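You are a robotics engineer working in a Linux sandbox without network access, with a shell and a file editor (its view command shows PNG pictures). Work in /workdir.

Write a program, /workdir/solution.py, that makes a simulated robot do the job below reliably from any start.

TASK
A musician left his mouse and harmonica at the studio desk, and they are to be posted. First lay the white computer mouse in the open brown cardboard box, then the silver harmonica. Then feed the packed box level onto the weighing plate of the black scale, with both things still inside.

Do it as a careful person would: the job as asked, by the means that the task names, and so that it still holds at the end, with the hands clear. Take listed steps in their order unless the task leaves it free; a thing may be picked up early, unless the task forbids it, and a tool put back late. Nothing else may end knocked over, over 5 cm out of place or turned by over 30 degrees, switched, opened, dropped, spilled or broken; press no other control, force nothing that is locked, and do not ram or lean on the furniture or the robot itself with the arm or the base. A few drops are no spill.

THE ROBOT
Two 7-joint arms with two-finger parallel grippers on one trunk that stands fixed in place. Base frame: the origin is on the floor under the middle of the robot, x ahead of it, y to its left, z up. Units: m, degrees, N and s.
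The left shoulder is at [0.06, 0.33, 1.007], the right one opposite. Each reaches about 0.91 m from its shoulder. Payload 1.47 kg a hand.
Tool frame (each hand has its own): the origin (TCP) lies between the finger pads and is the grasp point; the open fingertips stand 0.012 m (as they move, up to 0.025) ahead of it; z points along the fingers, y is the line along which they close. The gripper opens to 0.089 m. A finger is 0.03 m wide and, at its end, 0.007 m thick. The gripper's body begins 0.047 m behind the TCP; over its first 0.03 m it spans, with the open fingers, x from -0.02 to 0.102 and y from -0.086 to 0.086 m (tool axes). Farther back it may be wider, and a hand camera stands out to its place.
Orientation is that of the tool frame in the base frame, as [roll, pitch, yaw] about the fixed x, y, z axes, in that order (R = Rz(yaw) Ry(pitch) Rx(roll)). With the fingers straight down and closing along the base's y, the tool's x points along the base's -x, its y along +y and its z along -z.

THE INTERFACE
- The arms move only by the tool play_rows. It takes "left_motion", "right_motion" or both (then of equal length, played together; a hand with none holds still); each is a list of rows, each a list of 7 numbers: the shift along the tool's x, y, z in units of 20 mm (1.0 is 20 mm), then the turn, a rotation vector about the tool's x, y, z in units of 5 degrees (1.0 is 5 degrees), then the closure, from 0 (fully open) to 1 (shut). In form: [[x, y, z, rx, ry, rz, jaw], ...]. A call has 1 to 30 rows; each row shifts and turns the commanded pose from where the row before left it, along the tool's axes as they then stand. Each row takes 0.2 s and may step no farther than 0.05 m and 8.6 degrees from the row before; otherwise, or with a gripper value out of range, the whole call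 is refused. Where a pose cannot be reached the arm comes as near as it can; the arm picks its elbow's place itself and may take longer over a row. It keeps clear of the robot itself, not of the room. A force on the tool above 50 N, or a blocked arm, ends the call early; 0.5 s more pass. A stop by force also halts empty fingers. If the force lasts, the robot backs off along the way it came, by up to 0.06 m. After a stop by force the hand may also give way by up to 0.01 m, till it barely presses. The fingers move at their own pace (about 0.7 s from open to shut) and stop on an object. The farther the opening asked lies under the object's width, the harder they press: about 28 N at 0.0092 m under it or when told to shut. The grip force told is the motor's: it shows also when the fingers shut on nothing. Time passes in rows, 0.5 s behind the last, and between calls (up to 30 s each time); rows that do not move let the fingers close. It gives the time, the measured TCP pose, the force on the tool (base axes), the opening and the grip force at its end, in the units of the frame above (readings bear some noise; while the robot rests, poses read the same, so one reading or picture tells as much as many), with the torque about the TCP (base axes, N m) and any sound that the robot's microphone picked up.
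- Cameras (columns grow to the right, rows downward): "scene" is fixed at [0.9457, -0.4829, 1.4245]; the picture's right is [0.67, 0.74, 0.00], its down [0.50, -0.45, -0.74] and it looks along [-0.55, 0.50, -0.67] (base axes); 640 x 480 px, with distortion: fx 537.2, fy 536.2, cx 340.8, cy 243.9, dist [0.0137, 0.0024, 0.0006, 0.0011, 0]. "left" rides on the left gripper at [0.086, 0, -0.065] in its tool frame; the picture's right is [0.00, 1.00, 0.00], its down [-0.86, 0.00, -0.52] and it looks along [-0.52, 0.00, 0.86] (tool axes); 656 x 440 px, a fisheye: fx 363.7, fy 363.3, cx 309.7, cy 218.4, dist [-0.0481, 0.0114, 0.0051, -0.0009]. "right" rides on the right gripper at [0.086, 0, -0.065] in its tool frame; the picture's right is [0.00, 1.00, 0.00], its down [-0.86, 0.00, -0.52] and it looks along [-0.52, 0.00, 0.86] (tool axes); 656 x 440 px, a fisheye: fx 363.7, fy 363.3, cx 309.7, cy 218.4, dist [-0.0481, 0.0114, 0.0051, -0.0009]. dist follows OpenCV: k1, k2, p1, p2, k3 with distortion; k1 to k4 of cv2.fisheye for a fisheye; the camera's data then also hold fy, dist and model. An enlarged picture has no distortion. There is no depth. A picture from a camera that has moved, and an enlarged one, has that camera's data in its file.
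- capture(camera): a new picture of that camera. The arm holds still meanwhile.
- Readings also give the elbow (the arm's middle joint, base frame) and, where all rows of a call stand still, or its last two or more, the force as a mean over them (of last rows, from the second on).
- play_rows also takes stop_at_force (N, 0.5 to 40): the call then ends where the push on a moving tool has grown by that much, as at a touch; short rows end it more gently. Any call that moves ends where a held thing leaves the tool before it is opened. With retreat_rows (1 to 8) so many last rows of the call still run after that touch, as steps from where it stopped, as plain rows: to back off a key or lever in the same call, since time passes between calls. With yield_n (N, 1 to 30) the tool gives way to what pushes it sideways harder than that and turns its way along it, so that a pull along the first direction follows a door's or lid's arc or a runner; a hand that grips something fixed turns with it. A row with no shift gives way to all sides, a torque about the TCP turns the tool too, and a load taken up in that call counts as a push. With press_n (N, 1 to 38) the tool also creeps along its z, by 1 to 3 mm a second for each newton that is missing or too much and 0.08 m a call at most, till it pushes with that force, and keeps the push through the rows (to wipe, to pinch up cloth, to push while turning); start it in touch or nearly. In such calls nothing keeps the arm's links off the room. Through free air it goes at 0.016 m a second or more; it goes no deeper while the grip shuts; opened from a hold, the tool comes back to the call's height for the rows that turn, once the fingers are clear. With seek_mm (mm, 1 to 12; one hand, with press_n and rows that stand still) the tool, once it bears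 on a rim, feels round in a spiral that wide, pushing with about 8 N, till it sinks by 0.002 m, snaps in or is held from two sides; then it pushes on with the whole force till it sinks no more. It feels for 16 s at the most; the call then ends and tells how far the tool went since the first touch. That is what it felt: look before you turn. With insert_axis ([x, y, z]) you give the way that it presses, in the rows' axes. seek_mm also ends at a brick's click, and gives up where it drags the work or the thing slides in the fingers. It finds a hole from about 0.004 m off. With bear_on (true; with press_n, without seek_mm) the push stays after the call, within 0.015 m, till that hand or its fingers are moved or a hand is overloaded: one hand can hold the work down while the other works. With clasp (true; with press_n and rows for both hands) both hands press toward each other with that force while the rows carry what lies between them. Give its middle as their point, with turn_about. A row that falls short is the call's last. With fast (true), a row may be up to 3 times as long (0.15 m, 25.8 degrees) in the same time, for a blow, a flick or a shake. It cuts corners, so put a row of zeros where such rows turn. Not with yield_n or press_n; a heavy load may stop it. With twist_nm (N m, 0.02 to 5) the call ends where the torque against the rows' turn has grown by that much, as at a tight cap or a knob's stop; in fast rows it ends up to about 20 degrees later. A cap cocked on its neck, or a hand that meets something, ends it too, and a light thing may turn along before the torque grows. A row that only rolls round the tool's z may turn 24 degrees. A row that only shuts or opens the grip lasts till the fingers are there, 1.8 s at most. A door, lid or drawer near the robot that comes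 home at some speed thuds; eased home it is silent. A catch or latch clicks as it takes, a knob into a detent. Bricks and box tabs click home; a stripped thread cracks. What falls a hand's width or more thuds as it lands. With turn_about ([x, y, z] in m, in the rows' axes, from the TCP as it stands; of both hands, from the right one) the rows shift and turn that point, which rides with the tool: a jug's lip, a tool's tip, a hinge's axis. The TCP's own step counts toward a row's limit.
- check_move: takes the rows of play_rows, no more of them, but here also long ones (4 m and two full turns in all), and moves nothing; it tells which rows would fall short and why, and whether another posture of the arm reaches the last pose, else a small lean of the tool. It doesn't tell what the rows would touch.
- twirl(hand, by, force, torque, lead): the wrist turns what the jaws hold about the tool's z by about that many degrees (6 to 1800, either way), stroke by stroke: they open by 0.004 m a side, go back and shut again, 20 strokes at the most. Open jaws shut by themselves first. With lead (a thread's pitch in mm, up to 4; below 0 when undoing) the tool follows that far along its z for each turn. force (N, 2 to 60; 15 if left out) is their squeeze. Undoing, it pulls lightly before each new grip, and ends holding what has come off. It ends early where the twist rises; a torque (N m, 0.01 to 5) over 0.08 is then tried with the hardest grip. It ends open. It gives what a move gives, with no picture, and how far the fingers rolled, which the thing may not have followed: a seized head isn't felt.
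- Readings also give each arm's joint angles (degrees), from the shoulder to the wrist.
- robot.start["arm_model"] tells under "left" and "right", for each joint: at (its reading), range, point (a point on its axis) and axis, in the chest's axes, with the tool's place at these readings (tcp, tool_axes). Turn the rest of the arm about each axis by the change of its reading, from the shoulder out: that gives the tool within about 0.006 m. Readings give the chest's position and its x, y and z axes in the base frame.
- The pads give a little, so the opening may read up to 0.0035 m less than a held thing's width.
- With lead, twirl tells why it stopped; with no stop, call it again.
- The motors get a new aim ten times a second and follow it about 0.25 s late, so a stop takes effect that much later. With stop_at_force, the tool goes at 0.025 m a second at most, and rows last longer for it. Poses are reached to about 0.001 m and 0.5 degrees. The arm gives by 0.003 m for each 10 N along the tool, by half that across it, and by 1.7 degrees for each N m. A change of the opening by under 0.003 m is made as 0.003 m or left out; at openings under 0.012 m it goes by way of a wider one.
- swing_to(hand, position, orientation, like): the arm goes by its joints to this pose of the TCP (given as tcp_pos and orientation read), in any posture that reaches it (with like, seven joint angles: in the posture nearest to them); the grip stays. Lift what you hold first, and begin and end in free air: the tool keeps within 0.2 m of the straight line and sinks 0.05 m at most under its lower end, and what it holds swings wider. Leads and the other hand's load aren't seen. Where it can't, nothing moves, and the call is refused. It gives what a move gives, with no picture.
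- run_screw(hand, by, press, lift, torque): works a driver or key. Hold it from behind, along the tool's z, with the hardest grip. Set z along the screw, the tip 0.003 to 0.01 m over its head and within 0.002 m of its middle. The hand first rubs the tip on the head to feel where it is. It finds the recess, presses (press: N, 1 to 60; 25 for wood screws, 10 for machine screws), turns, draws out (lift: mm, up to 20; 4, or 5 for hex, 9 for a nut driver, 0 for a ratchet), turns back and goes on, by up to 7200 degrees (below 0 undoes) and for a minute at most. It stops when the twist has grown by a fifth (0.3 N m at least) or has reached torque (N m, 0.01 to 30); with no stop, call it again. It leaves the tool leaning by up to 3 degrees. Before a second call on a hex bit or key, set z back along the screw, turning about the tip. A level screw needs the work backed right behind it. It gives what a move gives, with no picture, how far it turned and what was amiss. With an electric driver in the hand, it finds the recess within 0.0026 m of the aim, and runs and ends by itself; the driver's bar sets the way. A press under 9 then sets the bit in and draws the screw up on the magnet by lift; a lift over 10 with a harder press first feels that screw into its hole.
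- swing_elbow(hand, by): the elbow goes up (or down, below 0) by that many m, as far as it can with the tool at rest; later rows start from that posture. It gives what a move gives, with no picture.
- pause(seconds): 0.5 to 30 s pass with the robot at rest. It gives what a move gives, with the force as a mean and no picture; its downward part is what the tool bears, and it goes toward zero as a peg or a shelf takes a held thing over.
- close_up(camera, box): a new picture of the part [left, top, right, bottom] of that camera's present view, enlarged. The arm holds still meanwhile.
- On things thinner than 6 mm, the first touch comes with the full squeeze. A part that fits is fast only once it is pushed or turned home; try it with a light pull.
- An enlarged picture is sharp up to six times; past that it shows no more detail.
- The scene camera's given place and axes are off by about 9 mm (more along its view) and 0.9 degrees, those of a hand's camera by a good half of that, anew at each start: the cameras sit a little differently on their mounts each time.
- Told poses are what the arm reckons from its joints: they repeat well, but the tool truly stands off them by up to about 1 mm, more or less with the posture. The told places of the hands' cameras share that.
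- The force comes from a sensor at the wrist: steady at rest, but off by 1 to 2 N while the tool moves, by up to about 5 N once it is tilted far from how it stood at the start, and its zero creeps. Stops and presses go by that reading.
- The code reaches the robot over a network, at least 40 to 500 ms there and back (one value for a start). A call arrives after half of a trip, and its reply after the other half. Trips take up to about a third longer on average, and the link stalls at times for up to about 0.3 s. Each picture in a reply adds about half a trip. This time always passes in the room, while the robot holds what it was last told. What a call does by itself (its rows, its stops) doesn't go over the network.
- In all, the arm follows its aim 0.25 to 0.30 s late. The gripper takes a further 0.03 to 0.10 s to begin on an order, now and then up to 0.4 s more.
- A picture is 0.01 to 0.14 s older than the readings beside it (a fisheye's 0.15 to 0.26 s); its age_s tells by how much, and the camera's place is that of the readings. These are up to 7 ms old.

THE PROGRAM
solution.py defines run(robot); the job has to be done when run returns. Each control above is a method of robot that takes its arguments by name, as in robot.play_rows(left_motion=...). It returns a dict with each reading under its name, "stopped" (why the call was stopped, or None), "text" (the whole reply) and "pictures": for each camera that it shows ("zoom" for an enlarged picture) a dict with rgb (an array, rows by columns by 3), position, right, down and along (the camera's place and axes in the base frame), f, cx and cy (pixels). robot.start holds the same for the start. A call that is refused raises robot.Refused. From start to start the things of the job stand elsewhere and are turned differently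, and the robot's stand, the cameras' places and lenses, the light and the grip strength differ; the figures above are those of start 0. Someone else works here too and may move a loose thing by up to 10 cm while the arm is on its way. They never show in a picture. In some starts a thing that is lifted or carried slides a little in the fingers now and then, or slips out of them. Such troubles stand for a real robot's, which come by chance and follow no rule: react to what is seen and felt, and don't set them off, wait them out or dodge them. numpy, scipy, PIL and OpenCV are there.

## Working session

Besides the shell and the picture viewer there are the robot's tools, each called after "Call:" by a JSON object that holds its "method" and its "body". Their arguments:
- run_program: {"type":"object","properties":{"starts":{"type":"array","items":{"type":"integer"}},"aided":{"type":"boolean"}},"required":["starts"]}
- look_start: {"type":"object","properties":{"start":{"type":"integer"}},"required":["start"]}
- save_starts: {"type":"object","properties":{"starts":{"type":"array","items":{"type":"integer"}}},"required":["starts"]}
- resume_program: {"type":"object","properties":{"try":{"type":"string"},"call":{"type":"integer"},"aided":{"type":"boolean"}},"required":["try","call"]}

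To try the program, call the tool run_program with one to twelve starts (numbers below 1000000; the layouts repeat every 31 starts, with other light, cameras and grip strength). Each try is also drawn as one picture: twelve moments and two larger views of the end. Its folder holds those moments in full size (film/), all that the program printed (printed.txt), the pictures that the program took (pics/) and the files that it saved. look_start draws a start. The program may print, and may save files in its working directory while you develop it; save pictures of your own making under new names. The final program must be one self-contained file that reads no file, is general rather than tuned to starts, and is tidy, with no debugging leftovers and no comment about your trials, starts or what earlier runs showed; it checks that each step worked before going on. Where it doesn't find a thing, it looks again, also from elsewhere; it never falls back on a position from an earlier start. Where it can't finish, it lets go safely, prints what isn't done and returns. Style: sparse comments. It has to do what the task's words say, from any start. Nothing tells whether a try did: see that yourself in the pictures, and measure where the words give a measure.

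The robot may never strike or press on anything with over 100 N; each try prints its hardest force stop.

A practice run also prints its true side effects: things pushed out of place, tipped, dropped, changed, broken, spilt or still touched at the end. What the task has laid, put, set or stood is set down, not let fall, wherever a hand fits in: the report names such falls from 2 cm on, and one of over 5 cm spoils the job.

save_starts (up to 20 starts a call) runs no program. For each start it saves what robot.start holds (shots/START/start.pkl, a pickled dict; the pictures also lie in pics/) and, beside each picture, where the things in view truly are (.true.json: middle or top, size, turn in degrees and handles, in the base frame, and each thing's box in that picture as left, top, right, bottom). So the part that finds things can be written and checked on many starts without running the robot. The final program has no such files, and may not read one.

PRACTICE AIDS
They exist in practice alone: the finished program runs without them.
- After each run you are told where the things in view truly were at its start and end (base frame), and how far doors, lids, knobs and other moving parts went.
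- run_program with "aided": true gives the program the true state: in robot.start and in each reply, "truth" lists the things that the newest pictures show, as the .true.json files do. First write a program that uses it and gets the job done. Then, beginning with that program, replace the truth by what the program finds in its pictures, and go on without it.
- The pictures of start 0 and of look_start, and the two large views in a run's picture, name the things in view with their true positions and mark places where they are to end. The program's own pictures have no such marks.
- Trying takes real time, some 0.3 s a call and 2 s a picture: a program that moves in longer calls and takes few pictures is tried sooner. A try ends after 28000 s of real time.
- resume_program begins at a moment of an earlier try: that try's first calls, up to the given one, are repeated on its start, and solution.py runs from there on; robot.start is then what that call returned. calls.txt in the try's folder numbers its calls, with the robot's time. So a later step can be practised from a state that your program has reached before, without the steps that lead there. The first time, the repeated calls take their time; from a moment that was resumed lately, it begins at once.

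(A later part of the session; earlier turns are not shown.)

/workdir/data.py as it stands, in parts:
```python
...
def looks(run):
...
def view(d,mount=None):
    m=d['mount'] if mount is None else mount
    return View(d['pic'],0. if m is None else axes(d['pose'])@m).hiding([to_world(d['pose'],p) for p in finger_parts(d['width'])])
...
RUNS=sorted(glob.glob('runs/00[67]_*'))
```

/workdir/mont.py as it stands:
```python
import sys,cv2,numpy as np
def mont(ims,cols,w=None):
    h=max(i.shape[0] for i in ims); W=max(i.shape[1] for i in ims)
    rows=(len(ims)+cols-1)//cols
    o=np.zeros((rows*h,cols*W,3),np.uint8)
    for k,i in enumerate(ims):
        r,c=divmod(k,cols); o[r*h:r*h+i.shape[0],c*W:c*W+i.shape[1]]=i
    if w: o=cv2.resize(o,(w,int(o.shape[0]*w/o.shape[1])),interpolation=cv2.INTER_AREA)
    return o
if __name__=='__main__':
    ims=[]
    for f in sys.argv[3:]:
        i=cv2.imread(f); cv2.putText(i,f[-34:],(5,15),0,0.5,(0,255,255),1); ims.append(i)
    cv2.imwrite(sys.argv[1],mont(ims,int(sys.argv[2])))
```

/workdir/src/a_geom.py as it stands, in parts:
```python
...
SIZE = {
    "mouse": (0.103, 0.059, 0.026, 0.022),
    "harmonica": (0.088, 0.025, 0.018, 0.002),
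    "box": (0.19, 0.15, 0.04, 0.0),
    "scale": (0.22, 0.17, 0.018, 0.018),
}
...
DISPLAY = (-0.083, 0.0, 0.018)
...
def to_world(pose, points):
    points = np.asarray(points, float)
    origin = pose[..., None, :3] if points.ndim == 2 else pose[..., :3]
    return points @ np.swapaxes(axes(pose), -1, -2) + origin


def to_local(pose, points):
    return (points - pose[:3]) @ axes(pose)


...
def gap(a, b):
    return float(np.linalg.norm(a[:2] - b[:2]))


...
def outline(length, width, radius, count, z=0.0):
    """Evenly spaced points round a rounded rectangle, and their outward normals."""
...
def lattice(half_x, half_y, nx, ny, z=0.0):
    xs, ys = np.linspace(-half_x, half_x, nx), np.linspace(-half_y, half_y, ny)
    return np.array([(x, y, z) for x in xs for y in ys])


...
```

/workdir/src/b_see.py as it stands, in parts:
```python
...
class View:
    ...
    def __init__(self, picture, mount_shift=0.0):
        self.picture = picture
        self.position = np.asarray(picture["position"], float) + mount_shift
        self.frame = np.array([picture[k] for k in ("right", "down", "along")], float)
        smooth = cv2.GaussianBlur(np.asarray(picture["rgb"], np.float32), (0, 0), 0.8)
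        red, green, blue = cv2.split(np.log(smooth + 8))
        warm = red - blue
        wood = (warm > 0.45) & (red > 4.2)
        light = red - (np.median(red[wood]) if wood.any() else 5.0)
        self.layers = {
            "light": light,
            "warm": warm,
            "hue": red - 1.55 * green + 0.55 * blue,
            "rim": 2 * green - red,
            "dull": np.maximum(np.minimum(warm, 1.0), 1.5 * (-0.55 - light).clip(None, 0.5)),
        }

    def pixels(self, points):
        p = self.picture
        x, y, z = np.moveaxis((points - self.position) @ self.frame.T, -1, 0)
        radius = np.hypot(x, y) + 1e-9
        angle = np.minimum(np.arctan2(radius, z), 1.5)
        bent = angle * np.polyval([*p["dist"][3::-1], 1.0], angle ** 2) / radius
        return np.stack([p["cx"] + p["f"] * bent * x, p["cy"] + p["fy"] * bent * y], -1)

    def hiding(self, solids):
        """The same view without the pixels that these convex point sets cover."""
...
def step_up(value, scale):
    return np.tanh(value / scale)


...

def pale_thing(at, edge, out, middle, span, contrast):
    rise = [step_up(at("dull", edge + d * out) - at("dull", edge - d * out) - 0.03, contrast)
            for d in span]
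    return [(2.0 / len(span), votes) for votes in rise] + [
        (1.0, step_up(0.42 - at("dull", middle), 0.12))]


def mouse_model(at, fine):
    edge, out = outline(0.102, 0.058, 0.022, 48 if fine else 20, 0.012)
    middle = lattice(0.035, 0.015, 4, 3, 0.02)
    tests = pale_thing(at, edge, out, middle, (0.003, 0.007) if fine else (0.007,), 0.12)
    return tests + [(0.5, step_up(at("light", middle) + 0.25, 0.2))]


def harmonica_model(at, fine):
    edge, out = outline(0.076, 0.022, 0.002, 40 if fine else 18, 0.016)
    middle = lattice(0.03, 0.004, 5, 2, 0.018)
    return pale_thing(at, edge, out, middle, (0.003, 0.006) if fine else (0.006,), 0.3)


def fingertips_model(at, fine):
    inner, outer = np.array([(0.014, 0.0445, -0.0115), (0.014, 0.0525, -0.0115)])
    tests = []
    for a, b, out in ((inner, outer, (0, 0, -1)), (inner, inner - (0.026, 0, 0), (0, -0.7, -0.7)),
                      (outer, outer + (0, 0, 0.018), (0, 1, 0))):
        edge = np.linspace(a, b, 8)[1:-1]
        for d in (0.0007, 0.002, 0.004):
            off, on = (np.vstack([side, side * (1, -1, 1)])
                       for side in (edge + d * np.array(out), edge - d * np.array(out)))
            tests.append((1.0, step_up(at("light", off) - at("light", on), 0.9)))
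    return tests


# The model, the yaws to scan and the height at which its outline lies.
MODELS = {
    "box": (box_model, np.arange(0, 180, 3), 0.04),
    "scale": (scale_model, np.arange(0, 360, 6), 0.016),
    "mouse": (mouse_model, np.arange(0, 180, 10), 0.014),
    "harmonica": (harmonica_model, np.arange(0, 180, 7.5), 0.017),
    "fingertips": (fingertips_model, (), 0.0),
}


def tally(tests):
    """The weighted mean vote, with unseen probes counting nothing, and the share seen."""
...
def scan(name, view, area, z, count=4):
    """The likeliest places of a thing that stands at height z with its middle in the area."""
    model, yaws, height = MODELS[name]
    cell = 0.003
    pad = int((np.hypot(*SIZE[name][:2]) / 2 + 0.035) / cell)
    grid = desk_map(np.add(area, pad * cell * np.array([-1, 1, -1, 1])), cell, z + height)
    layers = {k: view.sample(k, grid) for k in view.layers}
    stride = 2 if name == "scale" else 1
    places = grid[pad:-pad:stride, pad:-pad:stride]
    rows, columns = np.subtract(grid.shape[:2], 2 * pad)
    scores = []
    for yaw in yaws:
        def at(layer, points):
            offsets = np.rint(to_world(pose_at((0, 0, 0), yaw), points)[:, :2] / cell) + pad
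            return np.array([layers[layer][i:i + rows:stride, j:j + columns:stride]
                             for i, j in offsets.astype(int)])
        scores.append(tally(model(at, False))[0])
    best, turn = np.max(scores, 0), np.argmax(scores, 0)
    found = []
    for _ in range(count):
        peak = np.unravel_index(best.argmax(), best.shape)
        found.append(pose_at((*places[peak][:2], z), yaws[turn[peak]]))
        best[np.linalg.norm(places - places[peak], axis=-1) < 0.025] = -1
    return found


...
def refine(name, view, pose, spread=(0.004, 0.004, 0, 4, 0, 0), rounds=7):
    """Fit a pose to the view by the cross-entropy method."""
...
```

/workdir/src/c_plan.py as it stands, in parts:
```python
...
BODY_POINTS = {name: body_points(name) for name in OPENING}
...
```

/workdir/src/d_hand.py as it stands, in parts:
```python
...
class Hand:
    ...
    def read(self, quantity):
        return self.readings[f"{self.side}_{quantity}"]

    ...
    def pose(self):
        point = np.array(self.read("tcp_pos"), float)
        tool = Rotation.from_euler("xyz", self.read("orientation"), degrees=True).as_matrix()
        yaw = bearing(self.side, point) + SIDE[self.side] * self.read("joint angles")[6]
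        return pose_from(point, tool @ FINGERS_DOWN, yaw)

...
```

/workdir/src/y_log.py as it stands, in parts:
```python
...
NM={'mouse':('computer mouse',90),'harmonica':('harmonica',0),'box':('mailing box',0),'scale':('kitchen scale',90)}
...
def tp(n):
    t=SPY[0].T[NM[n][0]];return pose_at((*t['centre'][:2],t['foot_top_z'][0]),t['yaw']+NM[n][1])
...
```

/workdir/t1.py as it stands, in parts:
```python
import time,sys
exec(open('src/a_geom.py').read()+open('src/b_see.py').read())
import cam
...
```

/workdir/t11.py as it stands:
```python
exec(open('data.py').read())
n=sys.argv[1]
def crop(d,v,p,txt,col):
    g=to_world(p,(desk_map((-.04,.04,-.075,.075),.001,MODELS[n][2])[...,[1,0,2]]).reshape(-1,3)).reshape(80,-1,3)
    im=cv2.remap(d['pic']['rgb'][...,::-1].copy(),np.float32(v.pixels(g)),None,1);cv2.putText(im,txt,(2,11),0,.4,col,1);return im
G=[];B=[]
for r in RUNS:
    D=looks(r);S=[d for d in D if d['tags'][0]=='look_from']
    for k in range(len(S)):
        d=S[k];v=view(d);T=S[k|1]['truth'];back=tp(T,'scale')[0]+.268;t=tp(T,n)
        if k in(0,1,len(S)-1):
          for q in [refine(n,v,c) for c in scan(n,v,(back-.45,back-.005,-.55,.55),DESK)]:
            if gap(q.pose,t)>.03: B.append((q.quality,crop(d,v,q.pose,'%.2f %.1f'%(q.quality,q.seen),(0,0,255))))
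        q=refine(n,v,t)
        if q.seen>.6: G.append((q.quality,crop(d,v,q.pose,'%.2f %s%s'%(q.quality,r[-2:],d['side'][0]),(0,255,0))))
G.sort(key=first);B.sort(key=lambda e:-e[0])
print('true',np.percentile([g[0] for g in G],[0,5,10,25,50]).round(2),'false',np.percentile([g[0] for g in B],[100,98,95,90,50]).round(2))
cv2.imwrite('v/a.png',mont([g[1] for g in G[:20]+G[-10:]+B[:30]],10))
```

Call:
{"method": "run_program", "body": {"starts": [28,4], "aided": true}}

```text
start 28: the program crashed; ended at 97 s after 51 calls; force stops 0; side effects: none; picture: runs/008_start28/film.png
truly, at the start (base frame, m): computer mouse middle [0.565, 0.225, 0.776], turned -78.0 degrees; mailing box top [0.497, -0.026, 0.763], turned 80.0 degrees; harmonica middle [0.767, -0.103, 0.769], turned -143.0 degrees; mailing box middle [0.497, -0.026, 0.78], turned 80.0 degrees; kitchen scale pan top [0.568, -0.3, 0.778], turned -90.0 degrees; kitchen scale middle [0.55, -0.3, 0.769], turned -90.0 degrees; kitchen scale tare button middle [0.464, -0.355, 0.779], slid to -0.0 (shut 0.0, open 0.002); first red patch lead plug middle [0.71, -0.373, 0.766], turned -1.0 degrees; round mouse pad middle [0.587, 0.235, 0.761], turned -90.0 degrees; computer power button middle [0.814, -0.156, 0.844], slid to -0.0 (shut 0.0, open 0.003); computer record button middle [0.814, -0.156, 0.797], slid to -0.0 (shut 0.0, open 0.003); first blue patch lead plug middle [0.78, -0.383, 0.766], turned -1.0 degrees; small video monitor middle [0.717, 0.102, 0.838], turned -92.0 degrees; red patch lead middle [0.73, -0.54, 0.764]; cable tester test button middle [0.892, -0.47, 0.814], slid to -0.0 (shut 0.0, open 0.003); blue patch lead middle [0.8, -0.55, 0.764]
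truly, at the end (base frame, m): computer mouse middle [0.565, 0.225, 0.776], turned -78.0 degrees; mailing box top [0.497, -0.026, 0.763], turned 80.0 degrees; harmonica middle [0.768, -0.14, 0.769], turned 109.0 degrees; mailing box middle [0.497, -0.026, 0.78], turned 80.0 degrees; kitchen scale pan top [0.568, -0.3, 0.778], turned -90.0 degrees; computer power button middle [0.814, -0.156, 0.844], slid to -0.0 (shut 0.0, open 0.003); computer record button middle [0.814, -0.156, 0.797], slid to -0.0 (shut 0.0, open 0.003); right monitor speaker middle [0.991, -0.125, 1.092], turned -104.0 degrees; pen cup middle [0.95, 0.065, 0.94], turned -90.0 degrees; small video monitor middle [0.717, 0.102, 0.838], turned -92.0 degrees; kitchen scale middle [0.55, -0.3, 0.769], turned -90.0 degrees; first red patch lead plug middle [0.71, -0.373, 0.766], turned -1.0 degrees; first blue patch lead plug middle [0.78, -0.383, 0.766], turned -1.0 degrees; cable tester test button middle [0.892, -0.47, 0.814], slid to -0.0 (shut 0.0, open 0.003); kitchen scale tare button middle [0.464, -0.355, 0.779], slid to -0.0 (shut 0.0, open 0.002); round mouse pad middle [0.587, 0.235, 0.761], turned -90.0 degrees
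truly, parts that move: kitchen scale tare button slides from 0 (shut) to 2 (open) mm: -0 at the start, -0 to -0 on the way, -0 at the end; computer power button slides from 0 (shut) to 3 (open) mm: -0 at the start, -0 to -0 on the way, -0 at the end; computer record button slides from 0 (shut) to 3 (open) mm: -0 at the start, -0 to -0 on the way, -0 at the end; cable tester test button slides from 0 (shut) to 3 (open) mm: -0 at the start, -0 to -0 on the way, -0 at the end; modeller level knob turns from 0 (shut) to 270 (open) degrees: 135 at the start, 135 to 135 on the way, 135 at the end; modeller treble knob turns from 0 (shut) to 270 (open) degrees: 135 at the start, 135 to 135 on the way, 135 at the end
0 dropped (0, [0.766, -0.14, 0.769], 110.0)
Traceback (most recent call last):
  File "solution.py", line 1030, in run
    SPY[0]=Spy(robot);t=time.process_time();_run(SPY[0]);print('cpu %.0f looks %d'%(time.process_time()-t,SPY[0].n))
                                            ~~~~^^^^^^^^
  File "solution.py", line 1059, in _run
    hold=grab()
  File "solution.py", line 1056, in grab
    hold=[x for x in L.holds('harmonica',L.things['harmonica']) if x.side=='right'][0];j.park(j.hands['left'],0);return j.take('harmonica',hold)
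         ~~~~~~~~~~~~~~~~~~~~~~~~~~~~~~~~~~~~~~~~~~~~~~~~~~~~~~~~~~~~~~~~~~~~~~~~~~^^^
IndexError: list index out of range

start 4: the program ran to its end; ended at 552 s after 281 calls; force stops 1, the hardest at 50 N; side effects: none; picture: runs/008_start4/film.png
truly, at the start (base frame, m): computer mouse middle [0.515, 0.225, 0.776], turned -78.0 degrees; mailing box top [0.459, -0.062, 0.763], turned -27.0 degrees; harmonica middle [0.665, -0.29, 0.769], turned 140.0 degrees; mailing box middle [0.459, -0.062, 0.78], turned -27.0 degrees; kitchen scale pan top [0.518, -0.3, 0.778], turned -90.0 degrees; kitchen scale tare button middle [0.414, -0.355, 0.779], slid to -0.0 (shut 0.0, open 0.002); kitchen scale middle [0.5, -0.3, 0.769], turned -90.0 degrees; first red patch lead plug middle [0.66, -0.373, 0.766], turned -1.0 degrees; first blue patch lead plug middle [0.73, -0.383, 0.766], turned -1.0 degrees; red patch lead middle [0.68, -0.54, 0.764]; computer power button middle [0.764, -0.156, 0.844], slid to -0.0 (shut 0.0, open 0.003); small video monitor middle [0.667, 0.102, 0.838], turned -92.0 degrees; computer record button middle [0.764, -0.156, 0.797], slid to -0.0 (shut 0.0, open 0.003); round mouse pad middle [0.537, 0.235, 0.761], turned -90.0 degrees; blue patch lead middle [0.75, -0.55, 0.764]; cable tester test button middle [0.842, -0.47, 0.814], slid to -0.0 (shut 0.0, open 0.003)
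truly, at the end (base frame, m): computer mouse middle [0.515, 0.225, 0.776], turned -78.0 degrees; mailing box top [0.459, -0.062, 0.763], turned -27.0 degrees; harmonica middle [0.686, -0.139, 0.772], turned -120.0 degrees; mailing box middle [0.459, -0.062, 0.78], turned -27.0 degrees; kitchen scale pan top [0.518, -0.3, 0.778], turned -90.0 degrees; computer power button middle [0.764, -0.156, 0.844], slid to -0.0 (shut 0.0, open 0.003); computer record button middle [0.764, -0.156, 0.797], slid to -0.0 (shut 0.0, open 0.003); right monitor speaker middle [0.941, -0.125, 1.092], turned -104.0 degrees; pen cup middle [0.9, 0.065, 0.94], turned -90.0 degrees; small video monitor middle [0.667, 0.102, 0.838], turned -92.0 degrees; first red patch lead plug middle [0.66, -0.373, 0.766], turned -1.0 degrees; kitchen scale middle [0.5, -0.3, 0.769], turned -90.0 degrees; first blue patch lead plug middle [0.73, -0.383, 0.766], turned -1.0 degrees; cable tester test button middle [0.842, -0.47, 0.814], slid to -0.0 (shut 0.0, open 0.003); kitchen scale tare button middle [0.414, -0.355, 0.779], slid to -0.0 (shut 0.0, open 0.002); round mouse pad middle [0.537, 0.235, 0.761], turned -90.0 degrees
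truly, parts that move: kitchen scale tare button slides from 0 (shut) to 2 (open) mm: -0 at the start, -0 to -0 on the way, -0 at the end; computer power button slides from 0 (shut) to 3 (open) mm: -0 at the start, -0 to -0 on the way, -0 at the end; computer record button slides from 0 (shut) to 3 (open) mm: -0 at the start, -0 to -0 on the way, -0 at the end; cable tester test button slides from 0 (shut) to 3 (open) mm: -0 at the start, -0 to -0 on the way, -0 at the end; modeller level knob turns from 0 (shut) to 270 (open) degrees: 135 at the start, 135 to 135 on the way, 135 at the end; modeller treble knob turns from 0 (shut) to 270 (open) degrees: 135 at the start, 135 to 135 on the way, 135 at the end; modeller power button slides from 0 (shut) to 3 (open) mm: -0 at the start, -0 to -0 on the way, -0 at the end
0 dropped (0, [0.697, -0.129, 0.769], 96.0)
1 the right hand fell short: stopped in row 5 (right hand): the held thing left the tool; the commanded pose is now the measured one
2 dropped (90, [0.664, -0.154, 0.772], 73.0)
2 nudged (90, [0.475, -0.071, 0.775], 63.0)
3 dropped (90, [0.671, -0.128, 0.772], 110.0)
3 nudged (90, [0.443, -0.053, 0.775], 63.0)
4 dropped (90, [0.671, -0.13, 0.772], 100.0)
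4 nudged (90, [0.654, -0.133, 0.772], 100.0)
5 dropped (90, [0.671, -0.129, 0.772], -120.0)
5 nudged (90, [0.686, -0.139, 0.772], -120.0)
cpu 8 looks 75
```

```bash
cd /workdir && grep -i "stopped" runs/008_start4/moves.txt | grep -v "as much as was asked" | cut -c1-330; cat > t12.py <<'EOF'
exec(open('data.py').read())
ims=[]
for d in looks('runs/008_start4'):
    t=d['truth']['harmonica']
    if t.get('tilt',0)>80 and 'harmonica' in d['fresh'] and d['tags'][1] not in('deliver','take'):
        v=view(d);c=v.pixels(np.array(t['centre']));r=int(365*.06/np.linalg.norm(v.position-t['centre']))
        if 0<c[0]<656 and 0<c[1]<440:
            im=cv2.resize(cv2.getRectSubPix(d['pic']['rgb'][...,::-1].copy(),(2*r,2*r),tuple(c)),(150,150),interpolation=cv2.INTER_CUBIC);cv2.putText(im,d['f'][-7:-4]+d['side'][0]+d['tags'][0][:4],(2,12),0,.4,(0,255,255),1);ims.append(im)
cv2.imwrite('v/a.png',mont(ims[:40],10))
EOF
python3 t12.py
```

```text
109.6 r _run n25 -> [0.694, -0.128, 0.894, -71.788, -10.137, -12.223] miss [24.0, 2.3, 13.8, -161.8, -10.1, -12.2] w0.0088 F[-0.4, 0.4, -0.7] J[66.0, 83.0, -98.0, 76.0, 77.0, 85.0, 61.0] stopped in row 5 (right hand): the held thing left the tool; the commanded pose is now the measured one
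151.4 r _run n24 -> [0.671, -0.13, 0.808, 75.0, 0.007, 0.412] miss [1.0, 0.4, 20.0, -0.0, 0.0, 0.4] w0.0184 F[0.1, -0.1, -0.4] J[54.0, 60.0, -57.0, 77.0, 51.0, 70.0, -82.0] stopped in row 21 (right hand): the force on the tool passed its limit at 50 N (the readings are from after the stop); the commanded pose is now the measured
```

View /workdir/v/a.png

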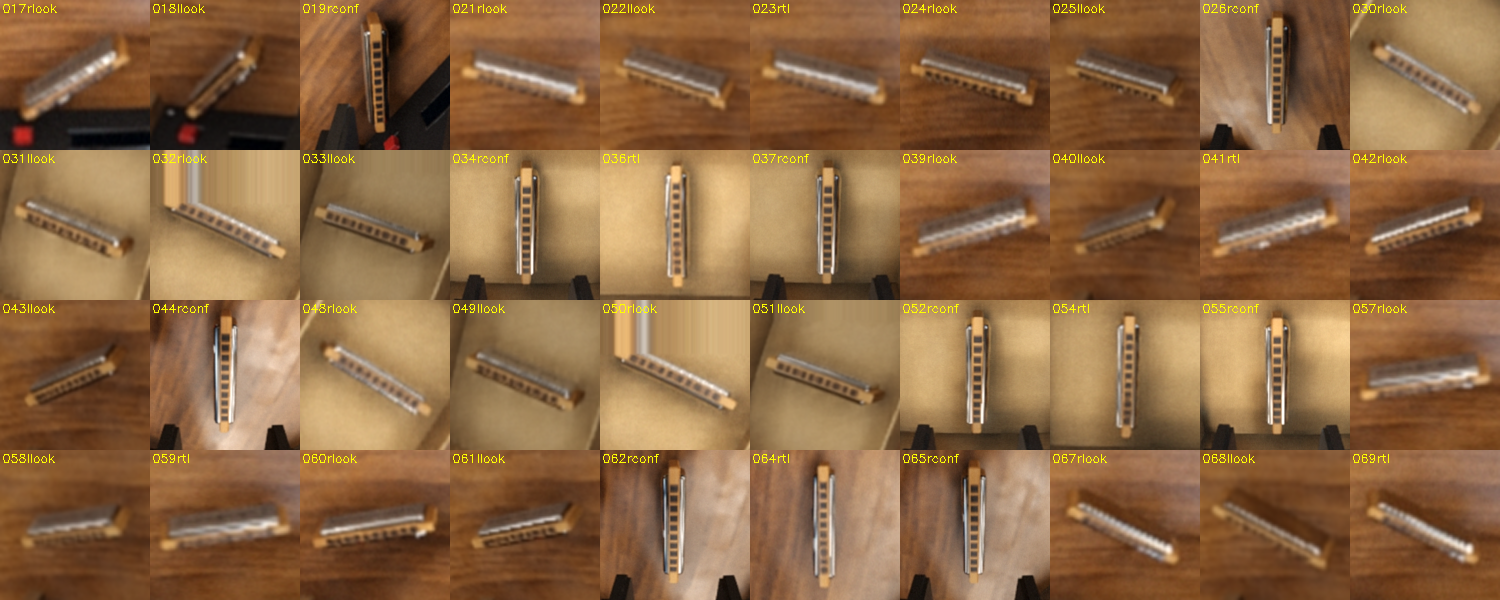

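```bash
cd /workdir && python3 - <<'EOF'
s=open('src/b_see.py').read()
s=s.replace('''            "dull": np.maximum(np.minimum(warm, 1.0), 1.5 * (-0.55 - light).clip(None, 0.5)),
''','''            "dull": np.max([warm, -2 * warm - 0.3, np.minimum(-1.5 * light - 0.8, 0.75)], 0
                           ).clip(None, 1.0),
            "comb": light + warm,
''')
a=s.index("def harmonica_model(");b=s.index("def fingertips_model(")
s=s[:a]+'''def harmonica_model(at, fine):
    edge, out = outline(0.076, 0.022, 0.002, 40 if fine else 18, 0.016)
    middle = lattice(0.03, 0.006, 5, 2, 0.018)
    tests = pale_thing(at, edge, out, middle, (0.003, 0.006) if fine else (0.006,), 0.3)
    ends = at("dull", lattice(0.043, 0.004, 2, 2, 0.016)) - at("dull", lattice(0.032, 0.004, 2, 2, 0.018))
    return tests + [(1.0, step_up(ends.min(0, keepdims=True) - 0.1, 0.2))]


def upturned_model(at, fine):
    """The harmonica on a long edge: the rims of its covers, with the wooden comb at both ends."""
    def rows(layer, length, count, ys, z=0.024):
        return np.array([at(layer, lattice(length, 0, count, 1, z) + (0, y, 0)) for y in ys])

    count = 8 if fine else 4
    rims = rows("dull", 0.033, count, (-0.007, 0.007))
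    beside = rows("dull", 0.033, count, (-0.014, 0.014))
    around = rows("dull", 0.033, count, (-0.028, 0.028))
    silver = rims.min(0)
    beyond = rows("dull", 0.046, 2, (-0.007, 0, 0.007)).min(0)
    comb = rows("comb", 0.0405, 2, (0,))[0]
    return [(1.5, step_up(around.min(0) - silver - 0.08, 0.15)),
            (0.5, step_up(beside.max(0) - silver - 0.08, 0.15)),
            (0.5, step_up(around - rims + 0.05, 0.15).mean(0)),
            (1.5, step_up((beyond - silver[[0, -1]]).min(0, keepdims=True) - 0.05, 0.15)),
            (1.0, step_up(comb - rows("comb", 0.034, 2, (0,))[0], 0.2)),
            (1.0, step_up(comb - rows("comb", 0.0405, 2, (-0.008, 0.008)).max(0), 0.15)),
            (0.5, step_up(comb - rows("comb", 0.049, 2, (0,))[0], 0.15))]


'''+s[b:]
s=s.replace('''    "fingertips": (''','''    "upturned": (upturned_model, np.arange(0, 180, 4), 0.024),
    "fingertips": (''')
s=s.replace("pad = int((np.hypot(*SIZE[name][:2]) / 2 + 0.035) / cell)","pad = int((0.16 if name in (\"box\", \"scale\") else 0.08) / cell)")
open('src/b_see.py','w').write(s)
s=open('t11.py').read()
s=s.replace("for r in RUNS:","for r in (RUNS if n!='upturned' else ['runs/008_start4','runs/007_start26','runs/007_start0','runs/007_start29']):").replace("t=tp(T,n)","N={'upturned':'harmonica'}.get(n,n);T=T if n!='upturned' else d['truth'];t=tp(T,N);edge=T['harmonica'].get('tilt',0)>80")
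s=s.replace("S=[d for d in D if d['tags'][0]=='look_from']","S=[d for d in D if d['tags'][0]=='look_from' or n=='upturned' and d['tags'][0]=='confirm']").replace("S[k|1]","S[min(k|1,len(S)-1)]")
s=s.replace("if q.seen>.6:","if q.seen>.6 and (N!='harmonica' or edge==(n=='upturned')):").replace("if k in(0,1,len(S)-1):","if k in(0,1,len(S)-1) or n=='upturned' and k%3==0 and d['tags'][0]=='look_from':")
s=s.replace("G.append((q.quality,","G.append((q.quality,").replace("G.sort(","print('err',np.percentile(ER,[50,90,100],axis=0).round(1).tolist());G.sort(").replace("G=[];","G=[];ER=[];").replace(": G.append(",": ER.append(np.abs(to_local(t,q.pose[:3])[:2]*1e3).tolist()+[abs(q.pose[3]-t[3])]);G.append(")
s=s.replace("'v/a.png',mont([g[1] for g in G[:20]+G[-10:]+B[:30]],10)","'v/%s.png'%n,mont([g[1] for g in G[:10]+B[:20]],10)")
open('t11.py','w').write(s)
EOF
(python3 t11.py harmonica > v/o1 & python3 t11.py upturned > v/o2; wait); cat v/o1 v/o2; python3 -c "
import cv2,numpy as np
cv2.imwrite('v/a.png',np.vstack([cv2.imread('v/%s.png'%n) for n in('harmonica','upturned')]))"
```

```text
err [[2.6, 1.7, 0.6], [5.8, 6.2, 2.3], [10.8, 10.3, 5.4]]
true [0.53 0.79 0.81 0.85 0.89] false [0.93 0.86 0.83 0.78 0.63]
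err [[1.6, 1.3, 1.6], [5.0, 2.8, 7.9], [11.2, 12.0, 13.5]]
true [0.09 0.67 0.72 0.83 0.87] false [0.8  0.75 0.74 0.7  0.64]
```

View /workdir/v/a.png

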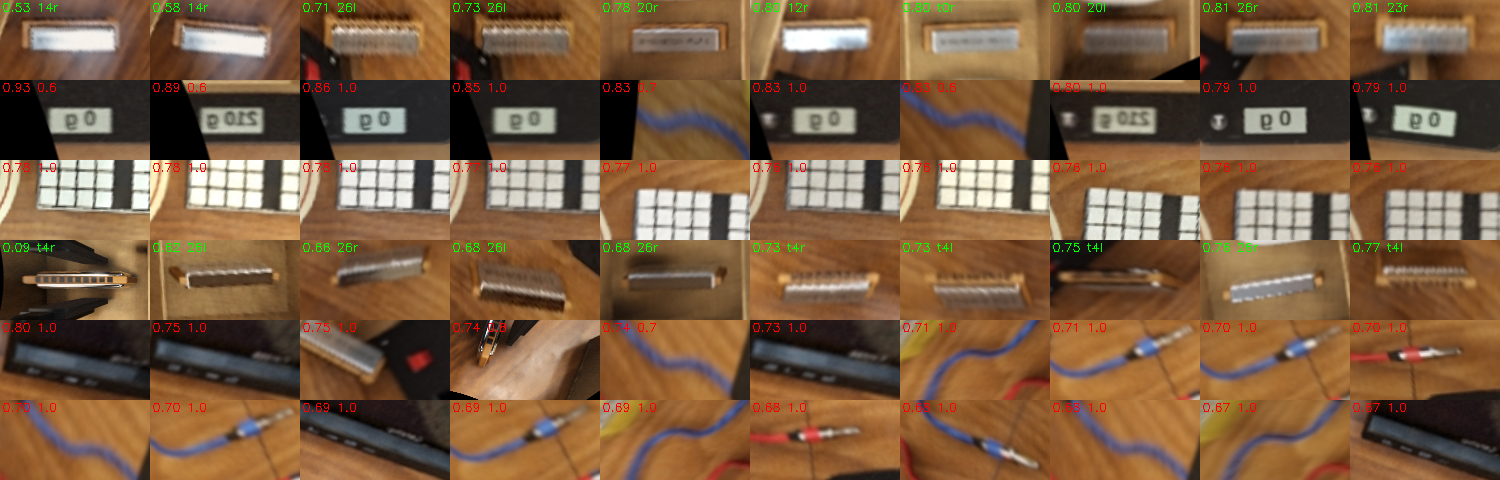

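```bash
cd /workdir && python3 - <<'EOF'
s=open('src/b_see.py').read()
a=s.index("def pale_thing(");b=s.index("def upturned_model(")
s=s[:a]+'''def pale_thing(at, edge, out, middle, span, contrast):
    tests = [(1.0, step_up(0.42 - at("dull", middle), 0.12)),
             (0.5, step_up(0.12 - np.abs(at("hue", middle)), 0.05))]
    for d in span:
        outer, inner = edge + d * out, edge - d * out
        rise = step_up(np.maximum(at("dull", outer) - at("dull", inner) - 0.03,
                                  0.5 * (at("light", inner) - at("light", outer)) - 0.1), contrast)
        opposite = np.roll(rise, len(rise) // 2, 0)
        tests += [(1.2 / len(span), rise), (1.2 / len(span), np.minimum(rise, opposite))]
    return tests


def mouse_model(at, fine):
    edge, out = outline(0.102, 0.058, 0.022, 48 if fine else 20, 0.012)
    middle = lattice(0.035, 0.015, 4, 3, 0.02)
    tests = pale_thing(at, edge, out, middle, (0.003, 0.007) if fine else (0.007,), 0.12)
    return tests + [(0.5, step_up(at("light", middle) + 0.25, 0.2))]


def harmonica_model(at, fine):
    edge, out = outline(0.076, 0.022, 0.002, 40 if fine else 18, 0.016)
    middle = lattice(0.03, 0.006, 5, 2, 0.018)
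    tests = pale_thing(at, edge, out, middle, (0.003, 0.006) if fine else (0.006,), 0.25)
    comb, cover = (at("dull", lattice(x, 0.004, 2, 2, 0.016)) for x in (0.043, 0.032))
    return tests + [(1.0, step_up((comb - cover).min(0, keepdims=True) - 0.1, 0.2))]


'''+s[b:]
open('src/b_see.py','w').write(s)
s=open('t11.py').read()
s=s.replace("if gap(q.pose,t)>.03:","if gap(q.pose,t)>.03 and gap(q.pose,to_world(tp(T,'scale'),DISPLAY))>.02:")
open('t11.py','w').write(s)
EOF
(python3 t11.py harmonica > v/o1 & python3 t11.py mouse > v/o2; wait); cat v/o1 v/o2
cat > t13.py <<'EOF'
exec(open('data.py').read())
R={};rng=np.random.default_rng(1)
for r in RUNS+['runs/008_start4']:
    for d in looks(r):
        if d['tags'][0] not in('confirm','has_moved'): continue
        T=d['truth'];v=view(d);H=d['pose'];w=d['width'];P={n:tp(T,n) for n in NM}
        near=min(('mouse','harmonica'),key=lambda n:gap(P[n],H))
        if d['tags'][0]=='confirm':
            n='box' if w<.03 else 'mouse' if w>.07 else 'harmonica';k=d['tags'][1]
            if gap(P[n],H)>.12 or NM[n][0] not in d['fresh']: continue
        else:
            held='box' if w<.01 else near;n='scale' if held=='box' else 'box';k='deliver'+('hi' if H[2]>.828 else 'lo')
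            v=v.hiding([to_world(P[held],BODY_POINTS[held])])
        t=P[n];m='upturned' if n=='harmonica' and T[n].get('tilt',0)>80 else n
        q=refine(m,v,t+rng.normal(size=6)*[.004,.004,0,2,0,0]);a=rng.uniform(0,6.3)
        f=refine(m,v,t+np.r_[np.cos(a),np.sin(a),0,0,0,0]*rng.uniform(.03,.1)+[0,0,0,rng.normal()*15,0,0])
        e=to_local(t,q.pose[:3])*1e3
        R.setdefault((m,k),[]).append([q.quality,q.seen,f.quality if gap(f.pose,t)>.015 else 0,abs(e[0]),abs(e[1]),abs(q.pose[3]-t[3])])
for k,x in sorted(R.items()):
    x=np.array(x);print(k,len(x),'q',np.sort(x[:,0])[[0,1,2,len(x)//2]].round(2),'seen',np.sort(x[:,1])[[0,len(x)//2]].round(2),'false',np.sort(x[:,2])[-2:].round(2),'err50',np.median(x[:,3:],0).round(1),'max',x[:,3:].max(0).round(1))
EOF
python3 t13.py
```

```text
err [[2.6, 1.7, 0.9], [5.8, 5.9, 2.4], [10.5, 9.9, 5.5]]
true [0.65 0.8  0.84 0.87 0.9 ] false [0.72 0.72 0.7  0.69 0.59]
err [[2.0, 1.5, 1.0], [5.6, 5.4, 2.6], [10.0, 12.6, 10.9]]
true [0.73 0.8  0.84 0.92 0.99] false [0.89 0.7  0.63 0.63 0.6 ]
('box', 'close_in') 12 q [0.42 0.53 0.63 0.73] seen [0.67 0.8 ] false [0.26 0.27] err50 [1.5 2.2 0.4] max [4.8 3.5 0.9]
('box', 'deliverhi') 26 q [0.42 0.47 0.59 0.73] seen [0.48 0.61] false [0.35 0.48] err50 [1.2 1.4 0.4] max [5.8 6.9 1.5]
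('box', 'deliverlo') 26 q [0.26 0.39 0.43 0.6 ] seen [0.23 0.39] false [0.32 0.49] err50 [1.6 1.3 0.6] max [13.6 10.8  2.1]
('box', 'take') 12 q [0.27 0.28 0.29 0.45] seen [0.22 0.28] false [0.26 0.27] err50 [4.3 2.1 1.3] max [22.7 10.8  5.7]
('harmonica', 'close_in') 21 q [0.65 0.74 0.77 0.91] seen [0.95 1.  ] false [0.19 0.26] err50 [1.1 1.3 0.5] max [2.3 3.3 2.9]
('harmonica', 'take') 16 q [0.15 0.53 0.56 0.8 ] seen [0.62 0.93] false [0.18 0.28] err50 [1.1 1.9 0.6] max [13.   3.2  4.2]
('mouse', 'close_in') 13 q [0.88 0.89 0.9  0.95] seen [1. 1.] false [0.43 0.48] err50 [1.7 1.3 1.2] max [8.7 3.  2.3]
('mouse', 'take') 13 q [0.68 0.69 0.79 0.89] seen [0.86 0.95] false [0.57 0.61] err50 [4.3 1.9 1.3] max [10.2  3.7  3.5]
('scale', 'deliverhi') 12 q [0.22 0.25 0.25 0.29] seen [0.11 0.14] false [0.28 0.33] err50 [3.1 1.9 1.4] max [12.4  5.6  5.2]
('scale', 'deliverlo') 12 q [0.18 0.2  0.21 0.24] seen [0.09 0.12] false [0.11 0.25] err50 [3.1 2.7 0.9] max [5.8 5.4 6.7]
('upturned', 'close_in') 11 q [0.8  0.89 0.9  0.92] seen [0.88 1.  ] false [0.3  0.51] err50 [1.5 1.3 1.9] max [ 5.2  8.8 11. ]
('upturned', 'take') 11 q [0.58 0.62 0.65 0.71] seen [0.31 0.7 ] false [0.52 0.64] err50 [3.8 1.  4.6] max [13.2  7.9 12.4]
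```

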